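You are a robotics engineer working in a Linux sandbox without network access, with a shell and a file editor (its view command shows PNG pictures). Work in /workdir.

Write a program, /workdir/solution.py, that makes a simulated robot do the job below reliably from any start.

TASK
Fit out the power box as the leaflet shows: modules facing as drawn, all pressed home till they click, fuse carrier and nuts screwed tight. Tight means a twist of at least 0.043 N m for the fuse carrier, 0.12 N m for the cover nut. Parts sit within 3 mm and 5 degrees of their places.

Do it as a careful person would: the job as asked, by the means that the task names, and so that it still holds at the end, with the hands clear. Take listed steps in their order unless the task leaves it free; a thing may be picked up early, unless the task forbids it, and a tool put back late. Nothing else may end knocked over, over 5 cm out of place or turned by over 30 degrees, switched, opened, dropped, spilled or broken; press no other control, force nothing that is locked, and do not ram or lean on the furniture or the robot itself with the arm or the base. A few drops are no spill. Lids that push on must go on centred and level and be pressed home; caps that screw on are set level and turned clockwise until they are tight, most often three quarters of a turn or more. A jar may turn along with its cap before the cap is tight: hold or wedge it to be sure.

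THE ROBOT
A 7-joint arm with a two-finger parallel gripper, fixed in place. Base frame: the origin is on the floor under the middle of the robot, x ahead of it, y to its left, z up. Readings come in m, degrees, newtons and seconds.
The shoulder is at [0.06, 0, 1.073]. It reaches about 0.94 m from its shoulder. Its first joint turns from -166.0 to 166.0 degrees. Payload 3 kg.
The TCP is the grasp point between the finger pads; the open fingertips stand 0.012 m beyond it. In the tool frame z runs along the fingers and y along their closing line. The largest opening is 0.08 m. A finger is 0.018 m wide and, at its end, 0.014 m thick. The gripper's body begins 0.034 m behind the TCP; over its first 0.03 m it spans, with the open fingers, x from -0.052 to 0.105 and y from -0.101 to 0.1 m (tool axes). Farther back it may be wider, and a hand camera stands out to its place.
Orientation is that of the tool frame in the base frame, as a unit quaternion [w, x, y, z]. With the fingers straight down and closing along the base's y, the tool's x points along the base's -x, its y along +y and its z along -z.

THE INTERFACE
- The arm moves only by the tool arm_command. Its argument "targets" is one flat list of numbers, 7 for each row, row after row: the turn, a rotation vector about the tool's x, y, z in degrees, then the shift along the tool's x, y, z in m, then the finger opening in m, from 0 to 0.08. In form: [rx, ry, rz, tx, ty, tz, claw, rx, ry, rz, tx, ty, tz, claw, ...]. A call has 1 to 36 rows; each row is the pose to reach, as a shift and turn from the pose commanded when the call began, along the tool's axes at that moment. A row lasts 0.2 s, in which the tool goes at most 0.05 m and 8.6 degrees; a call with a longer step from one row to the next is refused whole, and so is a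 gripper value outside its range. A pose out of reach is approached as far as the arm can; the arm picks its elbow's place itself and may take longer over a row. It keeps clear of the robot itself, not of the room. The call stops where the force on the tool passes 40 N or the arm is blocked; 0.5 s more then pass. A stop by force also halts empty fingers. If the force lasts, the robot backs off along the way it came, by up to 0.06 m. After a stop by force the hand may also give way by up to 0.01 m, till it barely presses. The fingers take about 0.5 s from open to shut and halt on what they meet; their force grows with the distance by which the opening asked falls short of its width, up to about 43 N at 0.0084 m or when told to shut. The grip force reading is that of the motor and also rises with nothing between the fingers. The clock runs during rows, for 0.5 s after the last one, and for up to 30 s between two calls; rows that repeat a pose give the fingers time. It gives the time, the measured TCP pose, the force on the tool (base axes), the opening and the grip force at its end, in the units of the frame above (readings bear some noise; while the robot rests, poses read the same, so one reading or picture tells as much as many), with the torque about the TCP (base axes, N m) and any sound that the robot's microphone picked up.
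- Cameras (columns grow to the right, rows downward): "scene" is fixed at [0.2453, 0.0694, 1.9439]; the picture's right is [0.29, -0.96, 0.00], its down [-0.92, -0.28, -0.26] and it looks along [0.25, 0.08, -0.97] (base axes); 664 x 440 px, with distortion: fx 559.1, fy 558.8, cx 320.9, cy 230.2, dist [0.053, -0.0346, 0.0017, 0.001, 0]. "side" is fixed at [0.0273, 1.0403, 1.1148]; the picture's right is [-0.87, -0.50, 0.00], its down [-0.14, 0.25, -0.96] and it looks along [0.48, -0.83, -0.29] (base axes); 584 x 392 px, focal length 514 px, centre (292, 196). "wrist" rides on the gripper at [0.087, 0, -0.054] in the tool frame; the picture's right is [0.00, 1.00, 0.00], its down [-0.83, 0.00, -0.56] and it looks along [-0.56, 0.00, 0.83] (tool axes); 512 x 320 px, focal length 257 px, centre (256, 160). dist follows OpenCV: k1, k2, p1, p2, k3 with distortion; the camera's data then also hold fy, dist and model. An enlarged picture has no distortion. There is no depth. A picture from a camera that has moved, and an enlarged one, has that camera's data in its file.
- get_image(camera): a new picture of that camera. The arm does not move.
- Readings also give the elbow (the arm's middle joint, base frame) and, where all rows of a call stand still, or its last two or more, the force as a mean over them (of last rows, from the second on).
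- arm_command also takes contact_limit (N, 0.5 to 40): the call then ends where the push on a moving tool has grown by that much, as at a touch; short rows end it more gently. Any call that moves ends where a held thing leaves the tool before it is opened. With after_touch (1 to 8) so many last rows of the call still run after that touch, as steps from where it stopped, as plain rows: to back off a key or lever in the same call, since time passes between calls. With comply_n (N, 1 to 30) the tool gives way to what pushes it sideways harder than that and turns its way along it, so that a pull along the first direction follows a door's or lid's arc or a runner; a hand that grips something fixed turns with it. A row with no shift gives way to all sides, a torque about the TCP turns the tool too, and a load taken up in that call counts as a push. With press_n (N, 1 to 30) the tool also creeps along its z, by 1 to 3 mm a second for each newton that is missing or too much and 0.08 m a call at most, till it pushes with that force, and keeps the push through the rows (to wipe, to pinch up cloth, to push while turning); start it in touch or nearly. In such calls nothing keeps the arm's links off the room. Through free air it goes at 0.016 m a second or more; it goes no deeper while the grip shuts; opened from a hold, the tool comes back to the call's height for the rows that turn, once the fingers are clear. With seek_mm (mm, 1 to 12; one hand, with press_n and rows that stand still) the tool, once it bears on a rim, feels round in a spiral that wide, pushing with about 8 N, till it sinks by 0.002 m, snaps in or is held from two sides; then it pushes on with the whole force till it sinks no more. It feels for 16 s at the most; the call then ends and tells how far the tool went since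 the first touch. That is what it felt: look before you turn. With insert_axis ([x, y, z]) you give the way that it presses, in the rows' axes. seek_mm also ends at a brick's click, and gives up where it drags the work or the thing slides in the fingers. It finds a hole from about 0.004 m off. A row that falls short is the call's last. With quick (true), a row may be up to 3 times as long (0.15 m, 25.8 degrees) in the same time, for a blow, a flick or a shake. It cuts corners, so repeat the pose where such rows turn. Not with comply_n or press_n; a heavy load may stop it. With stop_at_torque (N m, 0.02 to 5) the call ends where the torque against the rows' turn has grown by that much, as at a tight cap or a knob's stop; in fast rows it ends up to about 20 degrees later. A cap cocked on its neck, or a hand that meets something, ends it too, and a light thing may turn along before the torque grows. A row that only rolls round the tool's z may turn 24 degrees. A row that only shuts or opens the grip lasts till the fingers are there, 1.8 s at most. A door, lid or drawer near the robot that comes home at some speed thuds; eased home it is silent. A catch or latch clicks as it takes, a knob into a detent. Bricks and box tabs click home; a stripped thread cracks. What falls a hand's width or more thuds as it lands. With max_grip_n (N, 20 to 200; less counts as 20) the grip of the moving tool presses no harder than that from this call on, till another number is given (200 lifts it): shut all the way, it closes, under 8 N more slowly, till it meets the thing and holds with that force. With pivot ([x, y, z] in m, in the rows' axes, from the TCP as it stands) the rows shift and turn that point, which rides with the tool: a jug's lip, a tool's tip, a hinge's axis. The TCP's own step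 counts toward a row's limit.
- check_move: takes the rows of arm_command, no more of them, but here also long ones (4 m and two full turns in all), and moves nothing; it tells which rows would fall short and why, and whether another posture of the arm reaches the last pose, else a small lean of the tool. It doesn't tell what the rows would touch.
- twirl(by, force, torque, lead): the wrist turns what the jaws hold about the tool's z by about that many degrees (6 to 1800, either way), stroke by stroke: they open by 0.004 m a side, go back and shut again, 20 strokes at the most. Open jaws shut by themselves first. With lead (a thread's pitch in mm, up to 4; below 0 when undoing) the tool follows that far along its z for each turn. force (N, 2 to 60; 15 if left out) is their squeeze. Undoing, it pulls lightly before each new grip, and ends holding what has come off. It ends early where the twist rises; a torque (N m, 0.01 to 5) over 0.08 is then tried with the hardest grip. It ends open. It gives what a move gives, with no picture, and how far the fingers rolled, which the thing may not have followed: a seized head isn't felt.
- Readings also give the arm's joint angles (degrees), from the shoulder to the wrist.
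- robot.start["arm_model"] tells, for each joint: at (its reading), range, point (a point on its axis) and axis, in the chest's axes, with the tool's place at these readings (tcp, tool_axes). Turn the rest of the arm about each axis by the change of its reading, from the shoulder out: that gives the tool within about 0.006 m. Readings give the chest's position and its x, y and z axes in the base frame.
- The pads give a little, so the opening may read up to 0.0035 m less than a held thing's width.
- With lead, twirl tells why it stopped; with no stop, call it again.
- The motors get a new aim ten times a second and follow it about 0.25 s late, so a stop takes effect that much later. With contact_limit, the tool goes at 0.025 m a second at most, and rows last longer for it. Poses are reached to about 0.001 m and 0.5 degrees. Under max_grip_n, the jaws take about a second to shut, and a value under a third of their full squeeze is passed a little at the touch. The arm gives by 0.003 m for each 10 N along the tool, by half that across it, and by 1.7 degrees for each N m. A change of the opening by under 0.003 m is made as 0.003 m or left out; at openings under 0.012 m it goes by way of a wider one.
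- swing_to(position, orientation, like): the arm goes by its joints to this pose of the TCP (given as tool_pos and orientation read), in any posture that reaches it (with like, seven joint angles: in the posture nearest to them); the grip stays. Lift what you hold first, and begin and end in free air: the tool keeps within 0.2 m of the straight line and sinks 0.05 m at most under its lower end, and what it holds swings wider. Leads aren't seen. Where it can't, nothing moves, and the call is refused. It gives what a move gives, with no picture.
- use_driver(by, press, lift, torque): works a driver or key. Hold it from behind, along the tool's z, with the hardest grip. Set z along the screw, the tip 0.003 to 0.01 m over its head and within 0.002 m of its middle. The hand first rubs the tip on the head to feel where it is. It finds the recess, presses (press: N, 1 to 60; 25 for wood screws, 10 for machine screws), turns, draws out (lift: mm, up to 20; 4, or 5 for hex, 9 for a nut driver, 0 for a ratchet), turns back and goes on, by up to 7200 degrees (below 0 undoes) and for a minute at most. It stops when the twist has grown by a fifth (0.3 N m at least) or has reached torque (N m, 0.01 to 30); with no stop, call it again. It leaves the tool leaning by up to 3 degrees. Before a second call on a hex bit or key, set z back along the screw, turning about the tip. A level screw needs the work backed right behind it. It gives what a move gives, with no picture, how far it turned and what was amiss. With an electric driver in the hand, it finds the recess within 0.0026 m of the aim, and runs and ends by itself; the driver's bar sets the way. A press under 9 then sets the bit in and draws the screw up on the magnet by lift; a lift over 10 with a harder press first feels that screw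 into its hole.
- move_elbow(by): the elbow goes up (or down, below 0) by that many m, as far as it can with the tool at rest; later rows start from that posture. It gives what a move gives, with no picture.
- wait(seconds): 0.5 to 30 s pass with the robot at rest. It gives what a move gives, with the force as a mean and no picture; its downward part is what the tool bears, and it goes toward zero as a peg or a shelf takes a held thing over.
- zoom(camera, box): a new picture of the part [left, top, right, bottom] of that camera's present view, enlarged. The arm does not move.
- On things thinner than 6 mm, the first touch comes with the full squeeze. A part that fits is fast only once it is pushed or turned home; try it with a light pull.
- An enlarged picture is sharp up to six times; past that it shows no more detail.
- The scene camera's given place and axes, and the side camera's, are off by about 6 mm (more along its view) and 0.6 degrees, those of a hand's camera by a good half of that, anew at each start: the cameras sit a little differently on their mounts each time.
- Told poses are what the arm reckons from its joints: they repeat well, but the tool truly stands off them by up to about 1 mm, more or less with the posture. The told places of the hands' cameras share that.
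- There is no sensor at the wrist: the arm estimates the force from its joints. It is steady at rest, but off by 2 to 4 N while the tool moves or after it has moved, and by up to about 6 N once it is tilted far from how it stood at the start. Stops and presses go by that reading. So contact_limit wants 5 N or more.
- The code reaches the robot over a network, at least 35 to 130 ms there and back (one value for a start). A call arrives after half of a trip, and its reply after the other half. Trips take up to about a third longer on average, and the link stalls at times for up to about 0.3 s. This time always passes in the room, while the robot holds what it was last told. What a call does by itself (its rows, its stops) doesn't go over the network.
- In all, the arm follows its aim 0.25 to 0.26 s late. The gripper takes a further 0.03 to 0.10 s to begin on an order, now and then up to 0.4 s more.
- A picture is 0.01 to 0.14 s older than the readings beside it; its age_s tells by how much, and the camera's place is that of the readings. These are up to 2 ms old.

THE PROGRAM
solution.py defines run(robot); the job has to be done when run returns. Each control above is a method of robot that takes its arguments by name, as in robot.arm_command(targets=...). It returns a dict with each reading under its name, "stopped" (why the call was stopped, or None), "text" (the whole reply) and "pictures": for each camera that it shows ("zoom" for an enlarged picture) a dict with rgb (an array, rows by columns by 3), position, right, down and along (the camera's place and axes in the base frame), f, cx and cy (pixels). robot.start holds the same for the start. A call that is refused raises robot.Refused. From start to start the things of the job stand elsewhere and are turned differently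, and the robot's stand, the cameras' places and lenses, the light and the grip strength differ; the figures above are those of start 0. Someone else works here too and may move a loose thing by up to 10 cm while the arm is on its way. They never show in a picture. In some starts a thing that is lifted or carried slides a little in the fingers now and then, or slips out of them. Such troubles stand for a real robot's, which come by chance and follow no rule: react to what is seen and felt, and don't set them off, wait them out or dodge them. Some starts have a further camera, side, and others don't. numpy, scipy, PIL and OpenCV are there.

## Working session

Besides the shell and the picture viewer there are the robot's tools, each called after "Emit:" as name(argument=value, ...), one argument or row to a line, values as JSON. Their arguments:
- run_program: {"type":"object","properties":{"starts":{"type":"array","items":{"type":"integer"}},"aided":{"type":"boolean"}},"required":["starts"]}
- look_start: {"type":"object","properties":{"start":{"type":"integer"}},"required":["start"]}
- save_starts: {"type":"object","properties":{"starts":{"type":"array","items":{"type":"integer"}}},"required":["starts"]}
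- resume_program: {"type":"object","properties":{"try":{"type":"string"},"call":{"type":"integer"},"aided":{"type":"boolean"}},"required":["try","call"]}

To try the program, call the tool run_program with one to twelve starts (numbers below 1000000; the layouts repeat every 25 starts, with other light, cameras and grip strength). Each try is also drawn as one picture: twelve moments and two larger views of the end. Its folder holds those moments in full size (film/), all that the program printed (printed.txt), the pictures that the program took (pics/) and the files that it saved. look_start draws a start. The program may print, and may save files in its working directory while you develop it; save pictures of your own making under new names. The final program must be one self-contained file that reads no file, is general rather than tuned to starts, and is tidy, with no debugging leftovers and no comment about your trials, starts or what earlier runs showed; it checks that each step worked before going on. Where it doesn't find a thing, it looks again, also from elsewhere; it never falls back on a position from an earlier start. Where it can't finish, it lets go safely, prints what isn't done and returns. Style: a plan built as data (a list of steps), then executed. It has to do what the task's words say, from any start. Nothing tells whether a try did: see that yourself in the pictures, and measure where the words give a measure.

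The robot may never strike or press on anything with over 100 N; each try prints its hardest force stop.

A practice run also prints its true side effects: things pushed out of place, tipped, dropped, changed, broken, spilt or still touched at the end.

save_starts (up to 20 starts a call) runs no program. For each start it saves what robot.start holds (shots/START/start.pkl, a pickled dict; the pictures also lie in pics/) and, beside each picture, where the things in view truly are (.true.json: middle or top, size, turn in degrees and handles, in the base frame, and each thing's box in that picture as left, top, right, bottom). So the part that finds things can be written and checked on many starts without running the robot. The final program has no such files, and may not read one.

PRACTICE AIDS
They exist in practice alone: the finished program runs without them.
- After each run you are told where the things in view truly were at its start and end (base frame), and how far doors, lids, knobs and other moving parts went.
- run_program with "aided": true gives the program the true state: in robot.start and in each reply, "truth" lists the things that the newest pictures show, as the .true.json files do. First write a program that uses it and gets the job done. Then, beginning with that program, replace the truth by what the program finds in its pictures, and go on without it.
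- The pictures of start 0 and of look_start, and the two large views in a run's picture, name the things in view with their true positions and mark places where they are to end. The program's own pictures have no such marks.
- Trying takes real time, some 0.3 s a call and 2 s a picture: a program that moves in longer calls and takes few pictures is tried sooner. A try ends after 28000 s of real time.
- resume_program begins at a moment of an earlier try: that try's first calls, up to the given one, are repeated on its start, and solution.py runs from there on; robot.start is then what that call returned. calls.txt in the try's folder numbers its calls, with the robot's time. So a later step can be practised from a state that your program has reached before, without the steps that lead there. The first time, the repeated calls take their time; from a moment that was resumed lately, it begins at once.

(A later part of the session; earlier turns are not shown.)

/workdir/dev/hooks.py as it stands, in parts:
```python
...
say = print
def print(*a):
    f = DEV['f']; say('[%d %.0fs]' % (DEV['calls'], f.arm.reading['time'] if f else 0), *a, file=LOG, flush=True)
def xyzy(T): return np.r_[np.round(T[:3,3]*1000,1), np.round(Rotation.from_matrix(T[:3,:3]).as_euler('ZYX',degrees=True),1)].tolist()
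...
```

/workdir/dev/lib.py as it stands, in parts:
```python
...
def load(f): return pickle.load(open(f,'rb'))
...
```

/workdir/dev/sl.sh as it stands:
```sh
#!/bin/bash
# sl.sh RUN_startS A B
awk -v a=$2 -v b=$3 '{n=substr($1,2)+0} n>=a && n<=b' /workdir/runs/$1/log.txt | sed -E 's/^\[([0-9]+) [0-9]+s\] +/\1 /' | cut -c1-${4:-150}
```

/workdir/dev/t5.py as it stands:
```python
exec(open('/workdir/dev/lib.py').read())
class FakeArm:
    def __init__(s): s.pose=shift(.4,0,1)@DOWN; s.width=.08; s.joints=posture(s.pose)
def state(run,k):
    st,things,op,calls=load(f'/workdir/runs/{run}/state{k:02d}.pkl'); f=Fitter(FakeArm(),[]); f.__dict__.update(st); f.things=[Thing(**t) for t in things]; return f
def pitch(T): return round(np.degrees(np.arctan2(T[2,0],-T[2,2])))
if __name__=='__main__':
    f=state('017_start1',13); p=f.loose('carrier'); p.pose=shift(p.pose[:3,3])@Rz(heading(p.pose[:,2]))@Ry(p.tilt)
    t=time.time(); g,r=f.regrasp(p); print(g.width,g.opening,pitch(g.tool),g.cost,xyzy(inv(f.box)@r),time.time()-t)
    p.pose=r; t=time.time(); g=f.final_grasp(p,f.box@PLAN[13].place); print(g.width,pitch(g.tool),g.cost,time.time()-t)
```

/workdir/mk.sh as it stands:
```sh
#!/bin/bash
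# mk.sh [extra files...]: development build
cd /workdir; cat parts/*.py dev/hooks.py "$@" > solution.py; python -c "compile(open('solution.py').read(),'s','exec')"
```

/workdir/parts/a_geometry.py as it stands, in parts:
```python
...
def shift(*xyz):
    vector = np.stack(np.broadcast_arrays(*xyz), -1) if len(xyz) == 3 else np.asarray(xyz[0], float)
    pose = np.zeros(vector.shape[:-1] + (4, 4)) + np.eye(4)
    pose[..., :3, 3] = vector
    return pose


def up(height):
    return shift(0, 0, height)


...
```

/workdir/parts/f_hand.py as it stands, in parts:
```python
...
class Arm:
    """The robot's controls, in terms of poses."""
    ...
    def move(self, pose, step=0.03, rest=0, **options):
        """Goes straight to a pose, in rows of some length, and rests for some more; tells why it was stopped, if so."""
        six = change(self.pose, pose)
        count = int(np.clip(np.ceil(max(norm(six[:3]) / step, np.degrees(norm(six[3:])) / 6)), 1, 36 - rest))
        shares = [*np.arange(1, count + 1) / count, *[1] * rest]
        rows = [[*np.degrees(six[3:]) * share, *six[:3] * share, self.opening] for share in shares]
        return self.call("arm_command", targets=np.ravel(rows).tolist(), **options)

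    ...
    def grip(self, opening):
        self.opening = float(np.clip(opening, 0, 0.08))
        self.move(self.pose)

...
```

View /workdir/v/a.png

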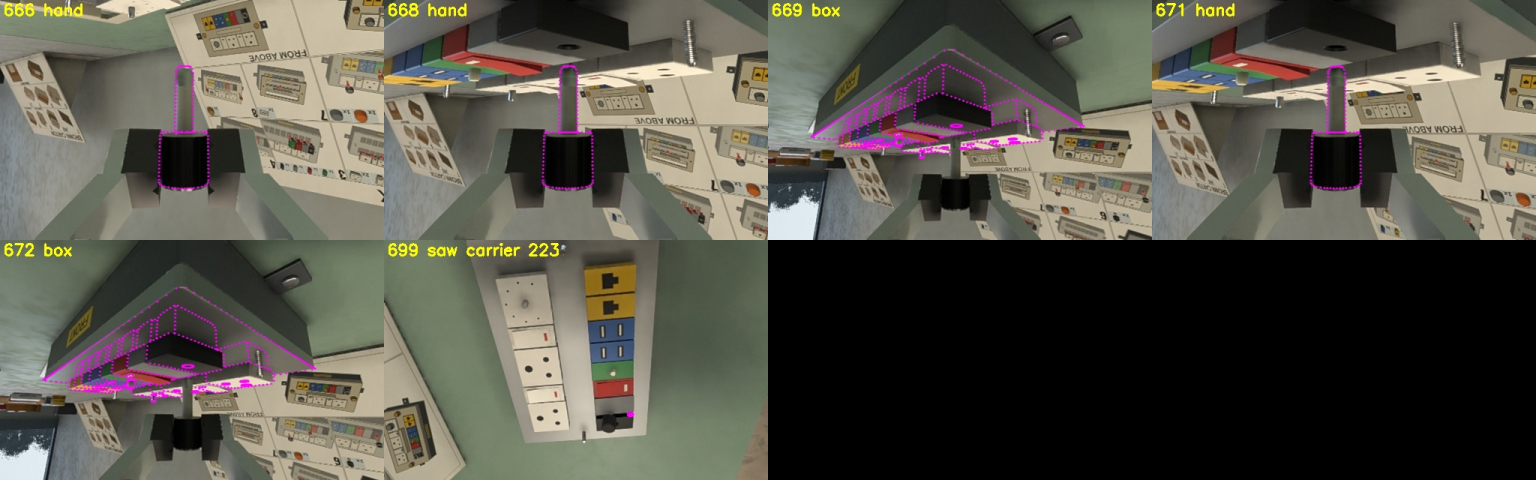

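```bash
cd /workdir && cat dev/t15.py dev/ov.py; python - <<'E'
import pickle,glob,cv2,numpy as np
fs=[f for f in sorted(glob.glob('/workdir/runs/034_start68/p0*.pkl')) if 682<=int(f[-8:-4])<=760]
print([int(f[-8:-4]) for f in fs])
ims=[]
for n in (696,699,727,730):
    try: d=pickle.load(open(f'/workdir/runs/034_start68/p{n:04d}.pkl','rb'))
    except Exception as e: print(e); continue
    im=d['rgb'][:,:,::-1]; print(im.shape); ims.append(cv2.resize(im,(896,560),interpolation=cv2.INTER_CUBIC))
while len(ims)<4: ims.append(ims[0]*0)
cv2.imwrite('/workdir/v/a.png',np.vstack([np.hstack(ims[:2]),np.hstack(ims[2:])]))
E
```

```text
exec(open('/workdir/dev/t5.py').read().split("if __name__")[0])
import re
def at(run,n):
    d=load(f'/workdir/runs/{run}/p{n:04d}.pkl'); f=Fitter(FakeArm(),[]); f.arm.pose=d['tool']; f.arm.width=d['width']; f.mount,f.tint,f.box=d['mount'],d['tint'],d['box']
    f.things=[Thing(k,p,mounted=m) for k,p,m in d['things']]; f.held=d['held'] and Thing(*d['held']); return f,balance(View(d,f.mount),f.tint)
if __name__=='__main__':
  out={}
  for run in sys.argv[1:]:
    L=open(f'/workdir/runs/{run}/log.txt').read().split('\n'); first=False
    for l in L:
        m=re.match(r'\[(\d+) ',l)
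        if not m: continue
        n=int(m.group(1))
        if 'picked' in l: first=True
        if 'in hand' in l and first:
            first=False; f,v=at(run,n); k=f.held.kind
            if k in ('socket','dimmer','switch','main switch','data'):
                f.look_in_hand(v); g=[Thing(k,f.arm.pose@f.held.pose@Rz(a)) for a in range(0,360,90 if k in SQUARE else 180)]
                likeliest(g,v,fingers(f.arm.pose,f.arm.width)); out.setdefault(('hand',k),[]).append(round(g[0].likelihood-max(t.likelihood for t in g[1:])))
        if ' CONFIRM' in l:
            f,v=at(run,n); p=f.things[-1]; k=p.kind
            if k in ('socket','dimmer','switch','main switch','data'):
                pose=f.sight_box(v)@inv(f.box)@p.pose; o=f.screens(p); pose=fit(p.solids[:2],pose,v,o,(.002,.002,.002,.03,.03,.03),(2,1.2,0))
                g=[Thing(k,pose@Rz(a)) for a in range(0,360,90 if k in SQUARE else 180)]
                likeliest(g,v,o); out.setdefault(('done',k),[]).append(round(g[0].likelihood-max(t.likelihood for t in g[1:])))
  for k in sorted(out): print(k,sorted(out[k]))
import sys,glob,cv2,numpy as np
# ov.py OUT RUN:call,call ... ; overlays side by side
ims=[]
for a in sys.argv[2:]:
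    run,calls=a.split(':')
    for c in calls.split(','):
        for f in sorted(glob.glob('/workdir/runs/%s/o%04d_*.jpg'%(run,int(c))))[:1]:
            im=cv2.imread(f); ims.append(cv2.resize(im,(384,240),interpolation=cv2.INTER_AREA))
n=min(4,len(ims)); ims+=[0*ims[0]]*(-len(ims)%n)
cv2.imwrite('/workdir/v/%s.png'%sys.argv[1],np.vstack([np.hstack(ims[i:i+n]) for i in range(0,len(ims),n)]))
[685, 686, 687, 688, 689, 691, 692, 693, 695, 697, 699, 701, 703, 705, 707, 710, 711, 712, 713, 714, 716, 717, 718, 719, 720, 721, 723, 724, 725, 726, 728, 730, 732, 734, 736, 738, 741, 742, 743, 744, 745, 746, 747, 748, 749, 750, 751, 752, 753, 754, 755, 756, 758, 759, 760]
[Errno 2] No such file or directory: '/workdir/runs/034_start68/p0696.pkl'
(320, 512, 3)
[Errno 2] No such file or directory: '/workdir/runs/034_start68/p0727.pkl'
(320, 512, 3)
```

View /workdir/v/a.png

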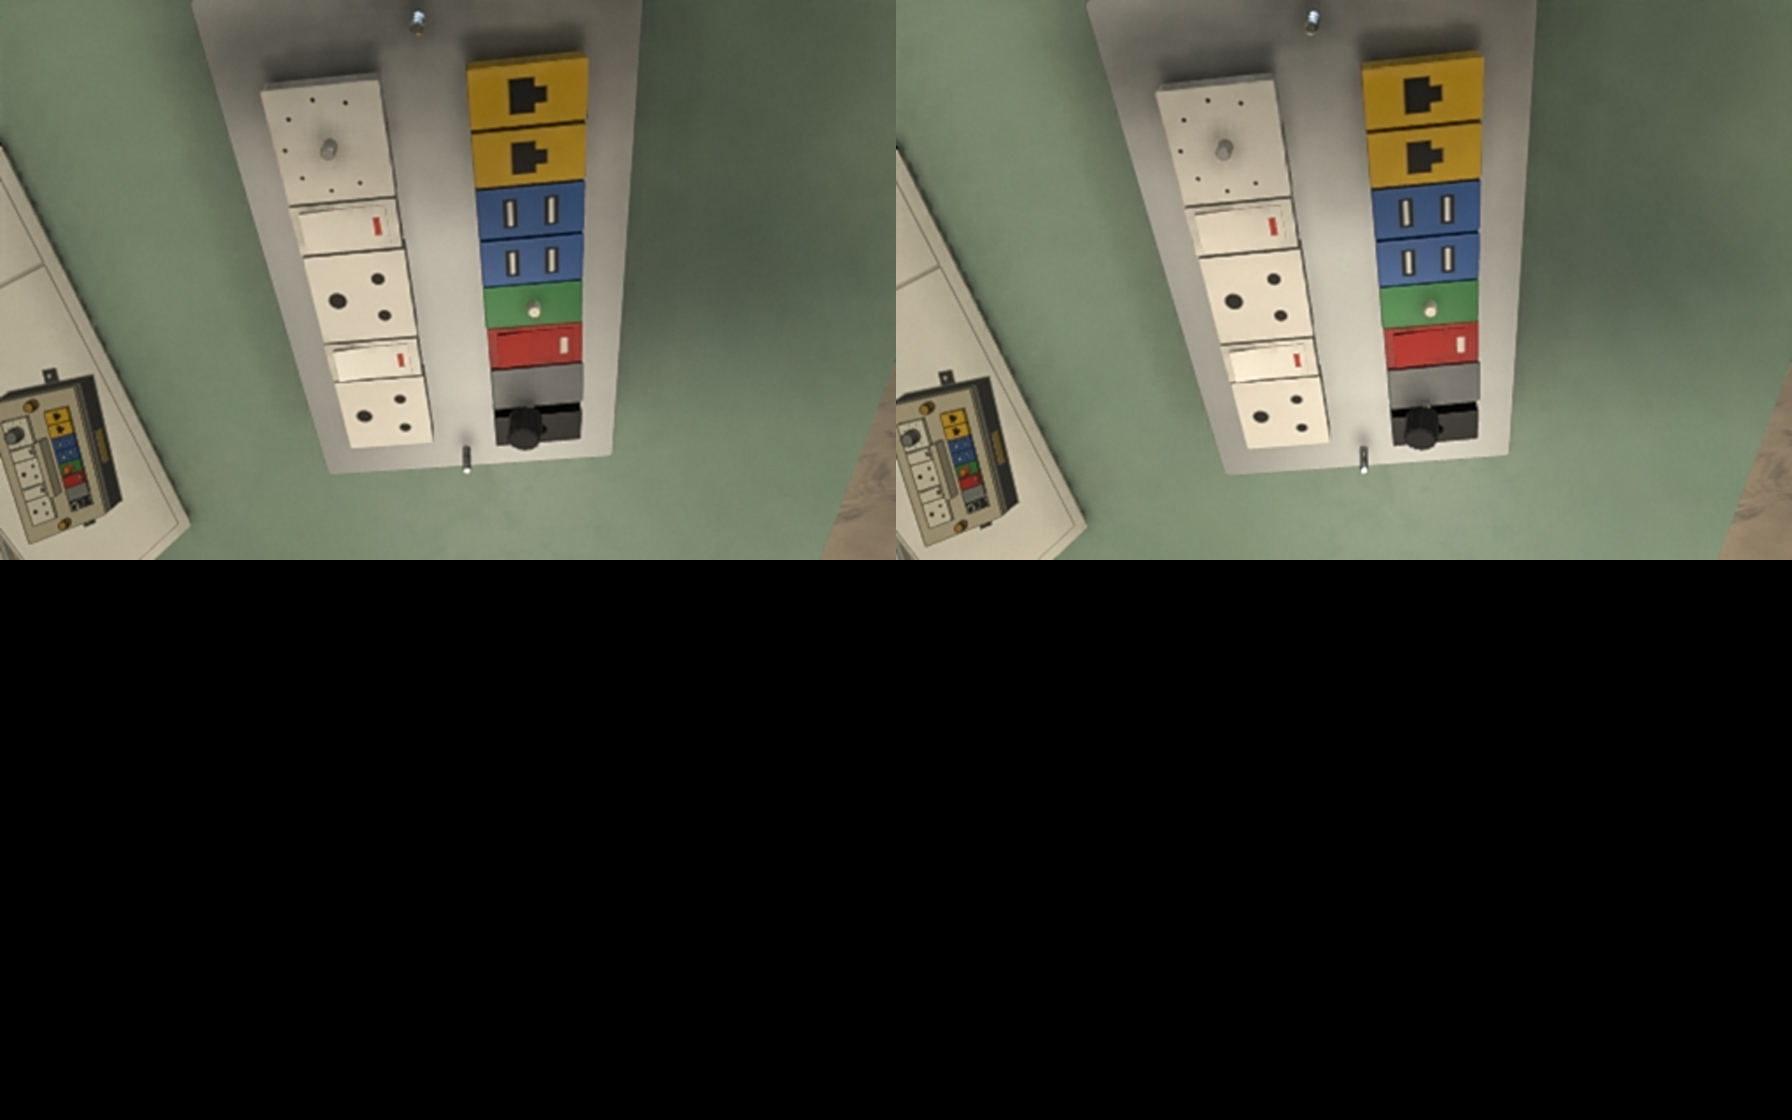

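```bash
cd /workdir && ls runs/034_start68/pics | wc -l; ls runs/034_start68/pics | grep png | sed -n '195,215p' | tr '\n' ' '; cat > dev/_resume.py <<'E'
def dev_run(robot):
    arm = Arm(robot)
    def shot(name):
        p = robot.zoom(camera="wrist", box=[128, 100, 384, 260])["pictures"]["zoom"]
        cv2.imwrite(name + '.png', p['rgb'][:, :, ::-1])
    shot('s0'); say(arm.reading.get('text', '')[:600])
    arm.opening = 0
    start = arm.pose
    for i in range(1, 8):
        arm.move(up(-0.004 * i) @ start, 0.002, contact_limit=7); shot('s%d' % i)
        say(i, (arm.pose - start)[:3, 3] * 1000, arm.force, arm.width, arm.reading['stopped'], arm.heard)
E
./mk.sh dev/_resume.py
```

```text
2078
1200_zoom.png 1202_zoom.png 1204_zoom.png 1207_wrist.png 1208_zoom.png 1209_zoom.png 120_zoom.png 1210_zoom.png 1211_zoom.png 1212_zoom.png 1213_zoom.png 1214_zoom.png 1215_zoom.png 1216_zoom.png 1217_zoom.png 1218_zoom.png 1219_zoom.png 121_zoom.png 1220_zoom.png 1221_zoom.png 1223_wrist.png 
```

Emit:
resume_program(
  try="034_start68",
  call=672,
)

```text
start 68: the program ran to its end; ended at 1144 s after 15 calls; force stops 0; side effects: pb fuse5 is still touched; pb carrier is still touched; picture: runs/035_start68/film.png
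truly, at the start (base frame, m): cover plate middle [0.735, 0.249, 0.753], turned -131.0 degrees; socket module middle [0.387, 0.68, 0.756], turned 111.0 degrees; switch module middle [0.116, 0.533, 0.75], turned 135.0 degrees; socket module middle [0.431, 0.259, 0.756], turned -34.0 degrees; switch module middle [0.343, 0.391, 0.75], turned 23.0 degrees; dimmer module middle [0.197, 0.546, 0.76], turned 155.0 degrees; fuse module middle [0.409, 0.491, 0.752], turned 110.0 degrees; blank module middle [0.149, 0.688, 0.75], turned 105.0 degrees; main switch module middle [0.229, 0.71, 0.75], turned -114.0 degrees; lamp module middle [0.185, 0.794, 0.751], turned 94.0 degrees; charger module middle [0.091, 0.614, 0.75], turned -101.0 degrees; charger module middle [0.515, 0.582, 0.75], turned -17.0 degrees; data module middle [0.348, 0.607, 0.75], turned 85.0 degrees; data module middle [0.316, 0.783, 0.75], turned -87.0 degrees; dimmer knob middle [0.502, 0.153, 0.776], turned -124.0 degrees; lamp lens middle [0.539, 0.127, 0.774], turned -124.0 degrees
truly, at the end (base frame, m): cover plate middle [0.735, 0.249, 0.753], turned -131.0 degrees; socket module middle [0.553, 0.412, 0.781], turned -45.0 degrees; switch module middle [0.578, 0.388, 0.783], turned -45.0 degrees; socket module middle [0.504, 0.46, 0.781], turned -45.0 degrees; switch module middle [0.529, 0.436, 0.783], turned -45.0 degrees; dimmer module middle [0.602, 0.363, 0.786], turned -45.0 degrees; fuse module middle [0.441, 0.413, 0.781], turned 135.0 degrees; blank module middle [0.458, 0.397, 0.781], turned -45.0 degrees; main switch module middle [0.474, 0.381, 0.783], turned -45.0 degrees; lamp module middle [0.49, 0.365, 0.784], turned 135.0 degrees; charger module middle [0.506, 0.349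, 0.781], turned -45.0 degrees; charger module middle [0.523, 0.332, 0.781], turned -45.0 degrees; data module middle [0.539, 0.316, 0.781], turned -45.0 degrees; data module middle [0.555, 0.3, 0.781], turned -45.0 degrees; dimmer knob middle [0.502, 0.153, 0.776], turned -124.0 degrees; lamp lens middle [0.539, 0.127, 0.774], turned -124.0 degrees
taken
1 [ 0.3  0.  -3.5] [-2.5 -4.  -0.4] 0.0146 None 
2 [ 0.2 -0.1 -8. ] [-1.9 -3.9 -0.8] 0.0146 None 
3 [ 0.7 -0.2 -9.7] [ 0.2 -5.5  0.7] 0.0146 stopped in row 3: the force on the tool changed by as much as was asked; the commanded pose now lies on the row's line, as far along as the tool got 
4 [ -0.1  -0.3 -15.4] [ 2.7 -3.6 -0.7] 0.0146 None 
5 [  0.2   0.3 -20.5] [ 2.  -4.9  0.6] 0.0146 None 
6 [ -0.4  -0.3 -24. ] [ 2.4 -4.6  0.5] 0.0146 None 
7 [ -0.9  -0.3 -26.1] [-0.7 -6.2  4.7] 0.0148 None
```

```bash
cd /workdir && python - <<'E'
import cv2,numpy as np
ims=[cv2.imread(f'/workdir/runs/035_start68/s{i}.png') for i in range(8)]
ims=[cv2.resize(i,(448,280),interpolation=cv2.INTER_AREA) for i in ims]
cv2.imwrite('/workdir/v/a.png',np.vstack([np.hstack(ims[:4]),np.hstack(ims[4:])]))
E
```

```text
(no output)
```

View /workdir/v/a.png

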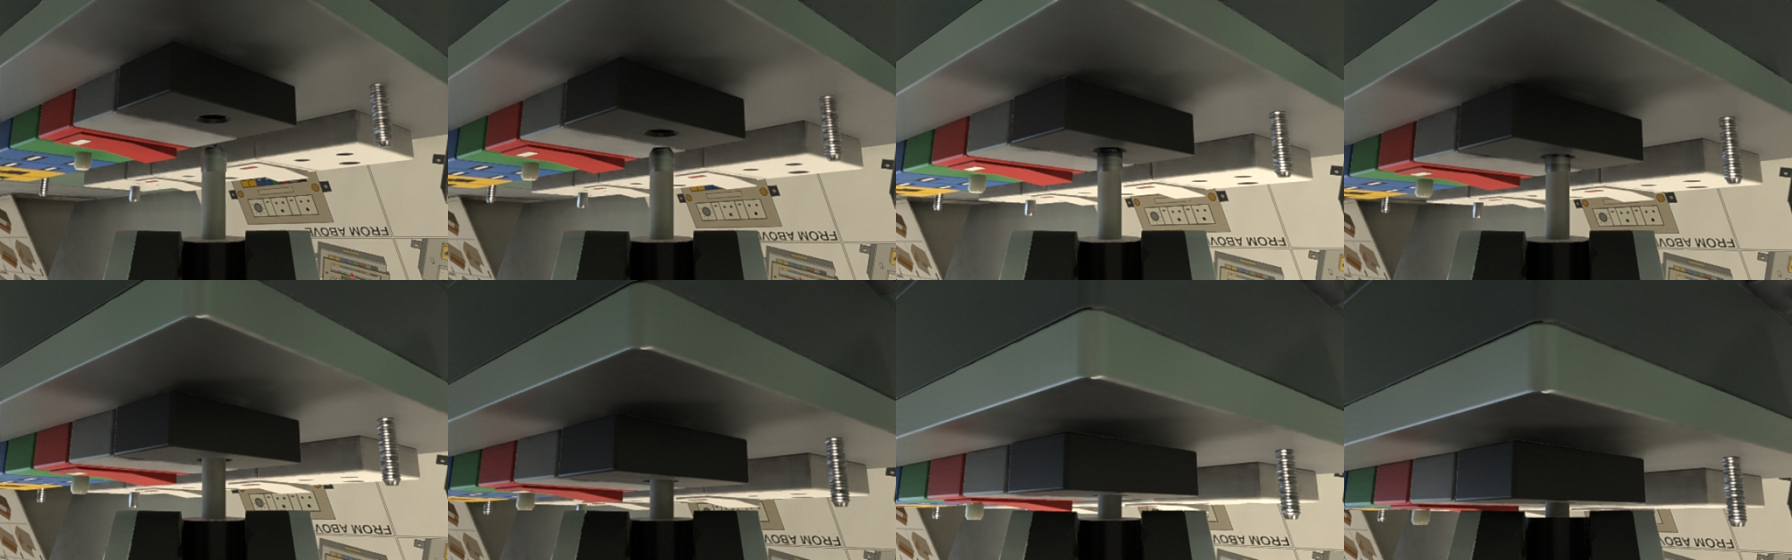

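```bash
cd /workdir && cat > dev/_resume.py <<'E'
def dev_run(robot):
    arm = Arm(robot)
    def shot(name):
        p = robot.zoom(camera="wrist", box=[128, 100, 384, 260])["pictures"]["zoom"]
        cv2.imwrite(name + '.png', p['rgb'][:, :, ::-1])
    say(arm.force, arm.width, xyzy(arm.pose))
    shot('s0')
    arm.grip(arm.width + 0.008); shot('s1'); say(arm.force, arm.width, arm.heard)
    start = arm.pose
    for i in range(2, 8):
        arm.move(up(0.003 * (i - 1) ** 1.5) @ start, 0.02); shot('s%d' % i)
        say(i, (arm.pose - start)[:3, 3] * 1000, arm.force, arm.width, arm.reading['stopped'], arm.heard)
E
./mk.sh dev/_resume.py
```

```text
(no output)
```

Emit:
resume_program(
  try="034_start68",
  call=673,
)

```text
start 68: the program ran to its end; ended at 1144 s after 15 calls; force stops 0; side effects: none; picture: runs/036_start68/film.png
truly, at the start (base frame, m): cover plate middle [0.735, 0.249, 0.753], turned -131.0 degrees; socket module middle [0.387, 0.68, 0.756], turned 111.0 degrees; switch module middle [0.116, 0.533, 0.75], turned 135.0 degrees; socket module middle [0.431, 0.259, 0.756], turned -34.0 degrees; switch module middle [0.343, 0.391, 0.75], turned 23.0 degrees; dimmer module middle [0.197, 0.546, 0.76], turned 155.0 degrees; fuse module middle [0.409, 0.491, 0.752], turned 110.0 degrees; blank module middle [0.149, 0.688, 0.75], turned 105.0 degrees; main switch module middle [0.229, 0.71, 0.75], turned -114.0 degrees; lamp module middle [0.185, 0.794, 0.751], turned 94.0 degrees; charger module middle [0.091, 0.614, 0.75], turned -101.0 degrees; charger module middle [0.515, 0.582, 0.75], turned -17.0 degrees; data module middle [0.348, 0.607, 0.75], turned 85.0 degrees; data module middle [0.316, 0.783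, 0.75], turned -87.0 degrees; dimmer knob middle [0.502, 0.153, 0.776], turned -124.0 degrees; lamp lens middle [0.539, 0.127, 0.774], turned -124.0 degrees
truly, at the end (base frame, m): cover plate middle [0.735, 0.249, 0.753], turned -131.0 degrees; socket module middle [0.553, 0.412, 0.781], turned -45.0 degrees; switch module middle [0.578, 0.388, 0.783], turned -45.0 degrees; socket module middle [0.504, 0.46, 0.781], turned -45.0 degrees; switch module middle [0.529, 0.436, 0.783], turned -45.0 degrees; dimmer module middle [0.602, 0.363, 0.786], turned -45.0 degrees; fuse module middle [0.441, 0.413, 0.781], turned 135.0 degrees; blank module middle [0.458, 0.397, 0.781], turned -45.0 degrees; main switch module middle [0.474, 0.381, 0.783], turned -45.0 degrees; lamp module middle [0.49, 0.365, 0.784], turned 135.0 degrees; charger module middle [0.506, 0.349, 0.781], turned -45.0 degrees; charger module middle [0.523, 0.332, 0.781], turned -45.0 degrees; data module middle [0.539, 0.316, 0.781], turned -45.0 degrees; data module middle [0.555, 0.3, 0.781], turned -45.0 degrees; dimmer knob middle [0.502, 0.153, 0.776], turned -124.0 degrees; lamp lens middle [0.539, 0.127, 0.774], turned -124.0 degrees
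[ 1.5 -3.9  1.6] 0.0146 [432.0, 413.7, 815.8, -179.8, 39.9, -179.6]
[-1.9 -3.8 -0.3] 0.0227 
2 [-0.9  0.9  2.1] [-1.3 -4.3 -1.8] 0.0227 None 
3 [ 0.1 -0.8  8.8] [-1.6 -2.4 -1.7] 0.0227 None 
4 [ 0.3  0.4 15.7] [-2.  -3.6 -2.6] 0.0227 None 
5 [-0.9 -0.1 24.2] [-2.3 -4.  -3.3] 0.0227 None 
6 [ 0.  -0.1 32.8] [-1.6 -4.1 -2.5] 0.0227 None 
7 [ 0.3 -0.4 43.7] [-2.  -3.7 -2.1] 0.0227 None
```

```bash
cd /workdir && python - <<'E'
import cv2,numpy as np
ims=[cv2.imread(f'/workdir/runs/036_start68/s{i}.png') for i in range(8)]
ims=[cv2.resize(i,(448,280),interpolation=cv2.INTER_AREA) for i in ims]
cv2.imwrite('/workdir/v/a.png',np.vstack([np.hstack(ims[:4]),np.hstack(ims[4:])]))
E
```

```text
(no output)
```

View /workdir/v/a.png

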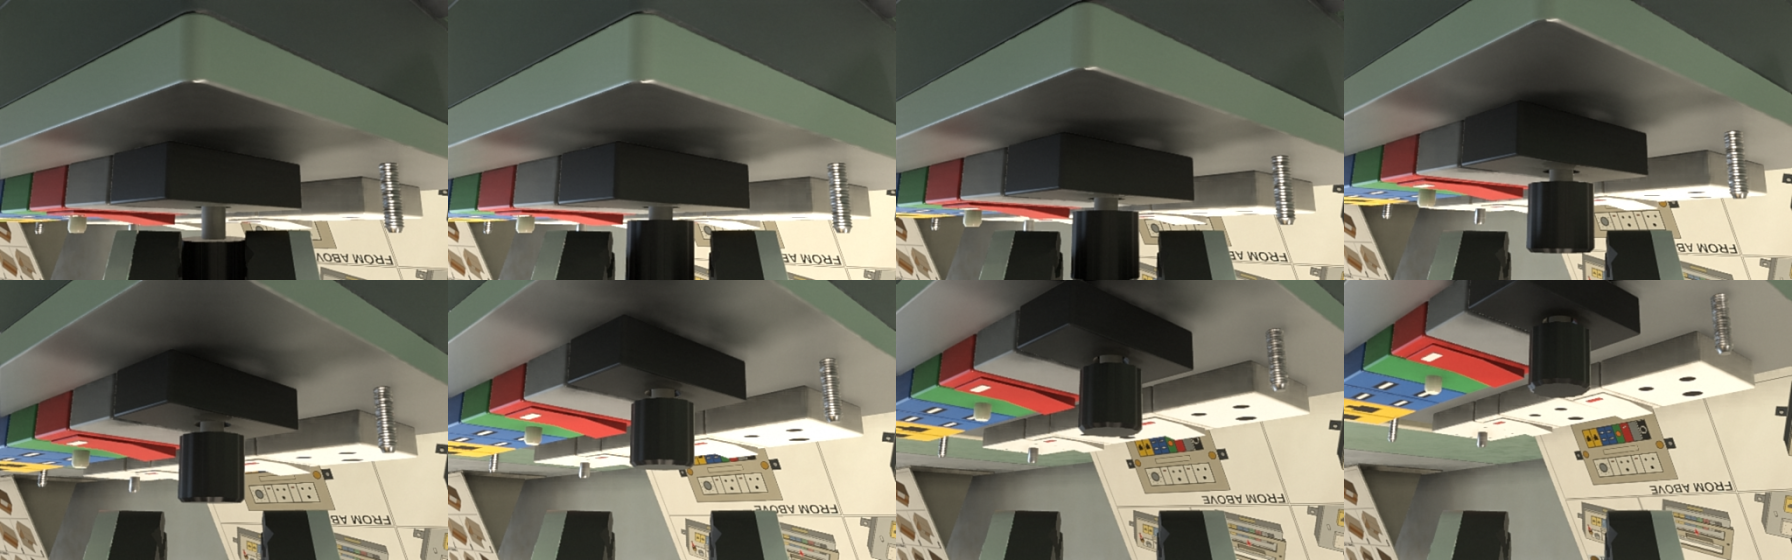

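```bash
cd /workdir && cat > dev/_resume.py <<'E'
def dev_run(robot):
    arm = Arm(robot)
    def shot(name):
        p = robot.zoom(camera="wrist", box=[128, 100, 384, 260])["pictures"]["zoom"]
        cv2.imwrite(name + '.png', p['rgb'][:, :, ::-1])
    say(arm.force, arm.width, xyzy(arm.pose), robot.start.get('heard'))
    shot('s0')
    start = arm.pose
    for i in range(1, 4):
        arm.move(up(0.006 * i ** 1.7) @ start, 0.02); shot('s%d' % i)
        say(i, (arm.pose - start)[:3, 3] * 1000, arm.force, arm.width, arm.reading['stopped'], arm.heard)
E
./mk.sh dev/_resume.py
```

```text
(no output)
```

Emit:
resume_program(
  try="034_start68",
  call=674,
)

```text
start 68: the program ran to its end; ended at 1141 s after 7 calls; force stops 0; side effects: none; picture: runs/037_start68/film.png
truly, at the start (base frame, m): cover plate middle [0.735, 0.249, 0.753], turned -131.0 degrees; socket module middle [0.387, 0.68, 0.756], turned 111.0 degrees; switch module middle [0.116, 0.533, 0.75], turned 135.0 degrees; socket module middle [0.431, 0.259, 0.756], turned -34.0 degrees; switch module middle [0.343, 0.391, 0.75], turned 23.0 degrees; dimmer module middle [0.197, 0.546, 0.76], turned 155.0 degrees; fuse module middle [0.409, 0.491, 0.752], turned 110.0 degrees; blank module middle [0.149, 0.688, 0.75], turned 105.0 degrees; main switch module middle [0.229, 0.71, 0.75], turned -114.0 degrees; lamp module middle [0.185, 0.794, 0.751], turned 94.0 degrees; charger module middle [0.091, 0.614, 0.75], turned -101.0 degrees; charger module middle [0.515, 0.582, 0.75], turned -17.0 degrees; data module middle [0.348, 0.607, 0.75], turned 85.0 degrees; data module middle [0.316, 0.783, 0.75], turned -87.0 degrees; dimmer knob middle [0.502, 0.153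, 0.776], turned -124.0 degrees; lamp lens middle [0.539, 0.127, 0.774], turned -124.0 degrees
truly, at the end (base frame, m): cover plate middle [0.735, 0.249, 0.753], turned -131.0 degrees; socket module middle [0.553, 0.412, 0.781], turned -45.0 degrees; switch module middle [0.578, 0.388, 0.783], turned -45.0 degrees; socket module middle [0.504, 0.46, 0.781], turned -45.0 degrees; switch module middle [0.529, 0.436, 0.783], turned -45.0 degrees; dimmer module middle [0.602, 0.363, 0.786], turned -45.0 degrees; fuse module middle [0.44, 0.414, 0.787], turned 135.0 degrees; blank module middle [0.458, 0.396, 0.785], turned -45.0 degrees; main switch module middle [0.474, 0.381, 0.784], turned -45.0 degrees; lamp module middle [0.49, 0.365, 0.784], turned 135.0 degrees; charger module middle [0.506, 0.349, 0.781], turned -45.0 degrees; charger module middle [0.523, 0.332, 0.781], turned -45.0 degrees; data module middle [0.539, 0.316, 0.781], turned -45.0 degrees; data module middle [0.555, 0.3, 0.781], turned -45.0 degrees; dimmer knob middle [0.502, 0.153, 0.776], turned -124.0 degrees; lamp lens middle [0.539, 0.127, 0.774], turned -124.0 degrees
[-2.5 -4.2 -1.3] 0.0227 [431.8, 413.8, 815.8, -179.8, 39.9, -179.6] pop
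1 [-1.5  0.   4.9] [-1.5 -2.9 -2.8] 0.0227 None 
2 [ 0.1  0.4 20. ] [-1.5 -1.8 -1. ] 0.0227 None 
3 [ 0.4  0.2 38.1] [-1.9 -3.3 -2.3] 0.0227 None
```

```bash
cd /workdir && python - <<'E'
import cv2,numpy as np
ims=[cv2.imread(f'/workdir/runs/037_start68/s{i}.png') for i in range(4)]
ims=[cv2.resize(i,(448,280),interpolation=cv2.INTER_AREA) for i in ims]
cv2.imwrite('/workdir/v/a.png',np.hstack(ims))
E
python dev/ov.py b 034_start73:149,195,294
```

```text
(no output)
```

View /workdir/v/a.png

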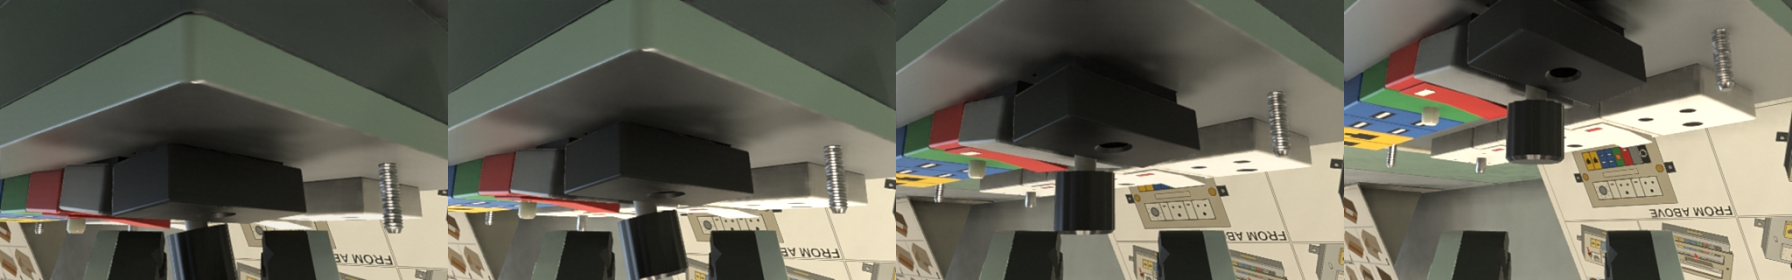

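```bash
cd /workdir && dev/sl.sh 034_start73 120 160 150; python - <<'E'
import pickle,glob,cv2,numpy as np
fs=[f for f in sorted(glob.glob('/workdir/runs/034_start73/p0*.pkl')) if 120<=int(f[-8:-4])<=158]
print([int(f[-8:-4]) for f in fs])
ims=[]
for f in fs:
    d=pickle.load(open(f,'rb'))
    if d['f']<260:
        im=d['rgb'][:,:,::-1].copy(); cv2.putText(im,f[-8:-4],(4,20),0,.7,(0,255,255),2); ims.append(im)
print(len(ims))
ims=ims[:6]
while len(ims)<6: ims.append(ims[0]*0)
cv2.imwrite('/workdir/v/a.png',np.vstack([np.hstack(ims[:3]),np.hstack(ims[3:])]))
E
```

```text
120 SWING FAILED [ 73.3  44.6 -45.1 100.3  39.1  52.1 107. ] [ 43.4  30.4 -22.5 109.   19.5  49.1  15.5] the hand was stopped: the held thing left the
120 SWING FAILED [ 73.3  44.6 -45.1 100.3  39.1  52.1 107. ] [ 13.6  16.3   0.  117.7  -0.1  46.1 -76. ] the hand was stopped: the held thing left the
120 socket, try 1: the hand was stopped: the held thing left the tool; the commanded pose is now the measured one
120 WITHDRAW socket 0.0 [-114.4, -22.7, 74.3, -119.2, -4.2, 179.3]
124 saw cover 29908 [322.2, 16.7, -45.0, -172.8, -0.0, 0.0] 
124 saw rack 35516 [220.9, -122.0, -17.0, -179.2, -0.0, 0.0] 
125 saw nut 1083 [310.7, -121.0, -17.0, 90.1, -0.0, 0.0] 
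126 saw nut 977 [265.4, -121.2, -17.0, 90.1, 0.0, 0.0] 
127 saw lens 732 [176.0, -122.9, -17.0, 90.0, -0.0, 0.0] 
128 saw knob 1061 [130.8, -123.7, -17.0, 90.0, -0.0, -0.0] 
129 saw lamp 4003 [-31.2, 102.3, -34.0, 96.1, 87.4, 2.6] 
130 saw carrier 917 [117.7, 125.7, -37.0, -19.4, 90.0, -14.9] 
133 saw charger 7456 [-409.3, 25.0, -34.0, -63.5, 80.9, 0.1] 
134 saw main switch 6290 [-221.6, 122.2, -34.1, -146.0, -81.0, 0.2] 
135 saw data 6351 [-247.5, -178.7, -34.0, -63.8, -80.9, -0.6] 
136 saw charger 4471 [-163.9, -172.0, -34.1, 150.8, 81.0, 0.6] 
137 saw dimmer 5659 [-398.0, 114.9, -24.9, -79.1, -0.1, -0.3] 
138 saw fuse 2463 [-336.1, -102.6, -33.9, 81.6, 87.2, 0.3] 
139 saw dimmer 3875 [-226.4, -22.9, -32.9, 124.1, -0.1, -179.8] REJECTED
140 saw switch 2933 [-208.3, 34.8, -34.1, 37.3, -80.9, 0.1] 
141 saw blank 2331 [-294.6, 25.5, -34.0, -70.7, 80.9, -0.5] 
144 saw data 6290 [-451.7, -78.6, -34.0, -161.4, -81.1, -0.0] 
145 saw dimmer 3591 [-226.0, -23.7, -32.9, 124.1, -0.2, -180.0] REJECTED
149 saw socket 0 [79.2, -36.9, 44.7, -0.0, 80.9, -0.1] REJECTED
157 SURVEY () missing ['socket']
157 STEP 2 socket real 581
160 saw cover 29246 [322.4, 17.3, -45.0, -172.9, -0.0, 0.0] 
160 saw rack 34678 [221.3, -121.7, -17.0, -178.9, -0.0, 0.0] 
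[124, 125, 126, 127, 128, 129, 130, 132, 133, 134, 135, 136, 137, 138, 139, 140, 141, 143, 144, 145, 147, 149, 151, 153, 155, 157]
3
```

View /workdir/v/a.png

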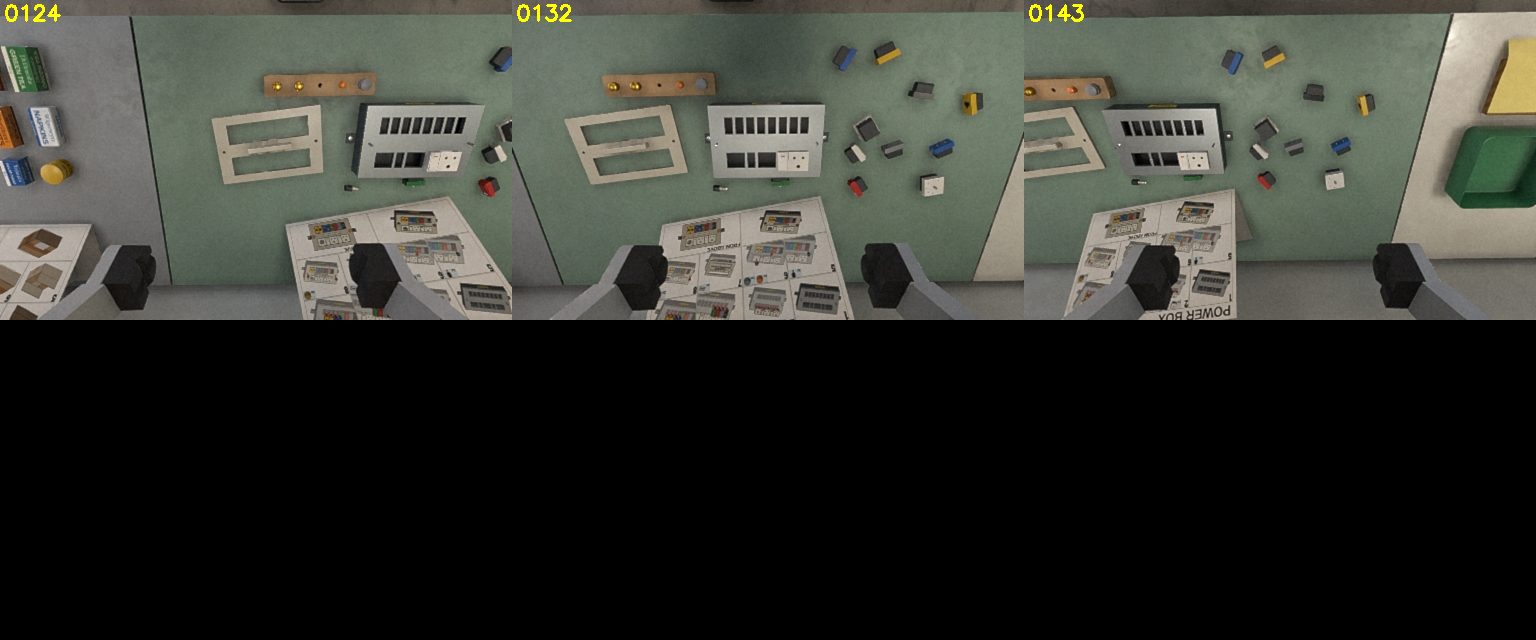

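```bash
cd /workdir && python - <<'E'
import glob,re,numpy as np
for f in sorted(glob.glob('runs/03[024]_*/log.txt')):
    L=open(f).read().split('\n')
    i=[k for k,l in enumerate(L) if 'picked carrier' in l]
    if not i: continue
    out=[]; hand=None; n=0
    for l in L[i[-1]:i[-1]+40]:
        l=re.sub(r'^\[\d+ \d+s\] +','',l)
        if l.startswith('in hand'): hand=eval(l[8:l.index(']')+1])
        if l.startswith('touch') and n<2: out.append(l[15:]); n+=1
        if l.startswith('twirl'): out.append(l[l.index('sank'):]); 
        if 'CONFIRM' in l: break
    p=np.radians(abs(hand[4])); short=max(2-(hand[2]-12*np.cos(p)-9*np.sin(p)),0)
    print(f[5:16],'z %.1f pitch %.0f short %.1f'%(hand[2],hand[4],short),' | '.join(out)[:150])
E
```

```text
030_start41 z 9.0 pitch 70 short 5.6 5.7 [1.9 1.1 2.6] | -0.3 [ 0.5 -1.6  1.2]
030_start42 z 15.3 pitch -77 short 0.0 14.1 [-1.7  0.3  2.2] | 0.0 [-0.1 -0.9 -0.5] | sank 1.2 360.0 False | sank 1.1 338.0 True | sank 0.0 2.0 True
030_start43 z 7.6 pitch -68 short 7.3 0.4 [-1.4  0.8  0.5] | -0.1 [-0.4  0.6  0.5] | sank 1.0 360.0 False | sank 0.1 343.0 True | sank 0.1 2.0 True
030_start44 z 7.2 pitch -68 short 7.7 0.4 [1.7 3.8 1.2] | -0.1 [-2.5 -2.9 -0.7] | sank 1.0 360.0 False | sank 0.6 328.0 True | sank 0.0 2.0 True
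030_start46 z 10.0 pitch -57 short 6.1 -0.3 [-2.8 -0.8  0.3] | 0.2 [1.  0.5 3.3] | sank 1.6 360.0 False | sank 2.0 327.0 True | sank -0.1 2.0 True
030_start47 z 7.7 pitch 56 short 8.5 1.0 [ 1.1 -2.8  0.7] | 0.0 [-1.  -1.1  1. ] | sank 1.6 360.0 False | sank 0.2 324.0 True | sank -0.2 10.0 True
030_start48 z 8.7 pitch 56 short 7.5 0.7 [ 3.2 -0.6  2.2] | 0.5 [-0.7 -1.   0.3] | sank 1.4 360.0 False | sank 1.3 336.0 True | sank 0.0 2.0 True
030_start49 z 9.6 pitch 57 short 6.5 -0.4 [-1.7  0.6 -0.3] | 0.3 [ 0.  -0.1 -1.1] | sank 1.1 360.0 False | sank 0.3 336.0 True | sank 0.1 2.0 True
030_start50 z 8.5 pitch 57 short 7.6 0.6 [1.2 0.7 0.8] | -0.1 [-1.2  1.1 -0.6] | sank 2.0 360.0 False | sank 2.0 333.0 True | sank 0.1 2.0 True
030_start51 z 8.1 pitch -65 short 7.1 0.2 [ 0.9  0.3 -0.4] | -0.1 [-0.1  0.3  1.5] | sank 1.4 360.0 False | sank 1.7 338.0 True | sank 0.1 2.0 True
030_start52 z 6.6 pitch -74 short 7.3 -0.4 [ 0.5 -0.7  1.1] | 0.6 [-1.2 -1.1 -0.9] | sank 1.6 360.0 False | sank 1.3 333.0 True | sank 0.1 2.0 True
032_start53 z 10.3 pitch -55 short 6.0 -0.1 [ 1.  -0.8  1.8] | -0.1 [-0.9 -0.1 -0.3] | sank 1.7 360.0 False | sank 1.3 337.0 True | sank 0.1 2.0 True
032_start55 z 10.0 pitch 40 short 7.0 0.5 [-1.2 -3.   0.7] | 0.0 [ 1.6  0.7 -0.7] | sank 1.3 360.0 False | sank 0.6 341.0 True | sank -0.1 2.0 True
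032_start56 z 10.2 pitch 44 short 6.7 -0.1 [-0.3  1.   0. ] | -0.3 [0.6 1.4 0.2] | sank 0.6 360.0 False | sank 1.4 337.0 True | sank 0.0 1.0 True
032_start57 z 10.1 pitch 44 short 6.8 13.8 [-1.3 -1.5  2.6] | -0.3 [-0.4 -1.   0.8] | sank 1.3 360.0 False | sank 1.7 325.0 True | sank -0.1 8.0 True
032_start58 z 9.8 pitch 54 short 6.5 -0.4 [-0.9 -2.9 -1.5] | 0.3 [-0.1  0.  -2.3] | sank 0.5 360.0 False | sank 1.2 320.0 True | sank 0.0 2.0 True
032_start59 z 10.3 pitch -57 short 5.8 -0.1 [ 2.  -1.3 -0.6] | 0.3 [ 1.5 -1.9  1.5] | sank 0.9 360.0 False | sank 0.9 338.0 True | sank 0.0 2.0 True
032_start60 z 8.6 pitch 53 short 7.8 14.6 [0.5 1.  1.2] | -0.2 [-0.3  0.7 -0.9] | sank 1.4 360.0 False | sank 1.4 337.0 True | sank 0.0 2.0 True
032_start61 z 8.0 pitch -67 short 6.9 0.4 [-0.3  2.6  2.1] | -0.5 [ 1.4 -0.4  0.2] | sank 1.1 360.0 False | sank 0.8 337.0 False | sank 0.1 2.0 True | sank 0.0 2.0 True
032_start62 z 9.1 pitch -57 short 7.0 0.5 [-1.4  2.8  0.7] | -0.7 [1.1 1.  0.6] | sank 1.8 360.0 False | sank 1.6 336.0 True | sank 0.0 2.0 True
032_start63 z 10.9 pitch 43 short 6.0 0.0 [-0.1  0.6  1.2] | -0.0 [ 1.1 -0.3  1.2] | sank 1.0 360.0 False | sank 0.1 336.0 True | sank -0.1 11.0 True
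032_start64 z 9.5 pitch 44 short 7.4 -0.1 [ 0.1 -0.6 -0.7] | 0.2 [ 0.5 -0.9 -0.1] | sank 2.2 360.0 False | sank 1.5 344.0 True | sank -0.3 11.0 True
034_start65 z 10.2 pitch -60 short 5.6 13.5 [0.8 0.5 1.6] | 0.3 [-0.7 -1.9 -0.8] | sank 1.3 360.0 False | sank 2.0 332.0 True | sank 0.0 1.0 True
034_start66 z 7.6 pitch -73 short 6.5 0.4 [-0.6  2.9  0.1] | -0.3 [-0.4  0.4  0.7] | sank 1.2 360.0 False | sank 0.0 321.0 True | sank 0.0 2.0 True
034_start67 z 9.2 pitch 45 short 7.7 0.5 [6.5 1.  2.2] | -0.5 [ 0.7 -1.1  0.1] | sank 0.7 360.0 False | sank 0.4 334.0 True | sank 0.0 2.0 True
034_start68 z 11.4 pitch 40 short 5.6 0.9 [3.8 0.6 2.9] | 18.1 [-0.6  0.1 -0.7]
034_start69 z 20.5 pitch -71 short 0.0 -0.3 [-2.7 -2.1  0.3] | 0.3 [-0.6  1.4  0.1] | sank 1.0 360.0 False | sank 0.4 332.0 True | sank -0.2 2.0 True
034_start70 z 9.0 pitch -66 short 6.2 -0.5 [1.5 1.5 1.5] | 0.5 [1.5 1.5 2. ] | sank 1.3 360.0 False | sank 1.1 333.0 True | sank -0.3 2.0 True
034_start71 z 10.0 pitch -64 short 5.4 0.1 [0.2 1.4 0.1] | 0.5 [-0.8  1.9  1.5] | sank 0.9 360.0 False | sank 0.8 317.0 True | sank 0.1 2.0 True
034_start72 z 6.7 pitch -75 short 7.1 -0.4 [-0.9 -1.5 -2.2] | 0.1 [ 0.2  0.2 -0.6] | sank 1.5 360.0 False | sank 0.8 336.0 True | sank 0.0 2.0 True
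034_start74 z 8.0 pitch 59 short 7.9 0.3 [ 0.   0.6 -0.6] | 0.2 [-0.1 -0.7  0.2] | sank 1.4 360.0 False | sank 1.0 336.0 True | sank 0.0 2.0 True
034_start75 z 8.8 pitch 55 short 7.4 12.5 [-0.2  2.1 -0.1] | -0.1 [-1.7  0.  -0.3] | sank 1.0 360.0 False | sank 2.1 340.0 True | sank 0.0 10.0 True
034_start79 z 9.5 pitch 43 short 7.4 0.3 [-0.6 -0.8 -0.2] | -0.3 [ 0.2 -1.2 -0.4] | sank 0.8 360.0 False | sank 1.6 335.0 True | sank 0.1 2.0 True
```

```bash
cd /workdir && cat > dev/x5.py <<'E'
def dev_run(robot):
    arm = Arm(robot); rng = np.random.default_rng(SEED); start = arm.pose
    def shot(name):
        p = robot.zoom(camera="wrist", box=[128, 100, 384, 260])["pictures"]["zoom"]
        cv2.imwrite(name + '.png', p['rgb'][:, :, ::-1])
    low = up(-0.0027) @ start
    arm.opening = 0
    arm.move(low, 0.002, rest=1); shot('s0'); say(arm.force)
    n = 0
    for i in range(CYCLES):
        off = np.r_[rng.uniform(-.001, .001, 2), FALL]
        s = arm.move(shift(off) @ low, 0.004, rest=1); f = arm.force
        arm.grip(0.0226)
        if i < 3: say(i, off * 1000, f, arm.force, s); shot('s%d' % (i + 1))
        if arm.heard or s: say('HEARD', i, arm.heard, s, off * 1000, f); break
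        arm.move(low, 0.004, rest=1); arm.grip(0)
        if abs(arm.width - .0146) > .002: say('WIDTH', i, arm.width); break
    say('cycles', i + 1); shot('s4')
E
(echo "SEED, CYCLES, FALL = 1, 200, 0.003"; cat dev/x5.py) > dev/_resume.py; ./mk.sh dev/_resume.py
```

```text
(no output)
```

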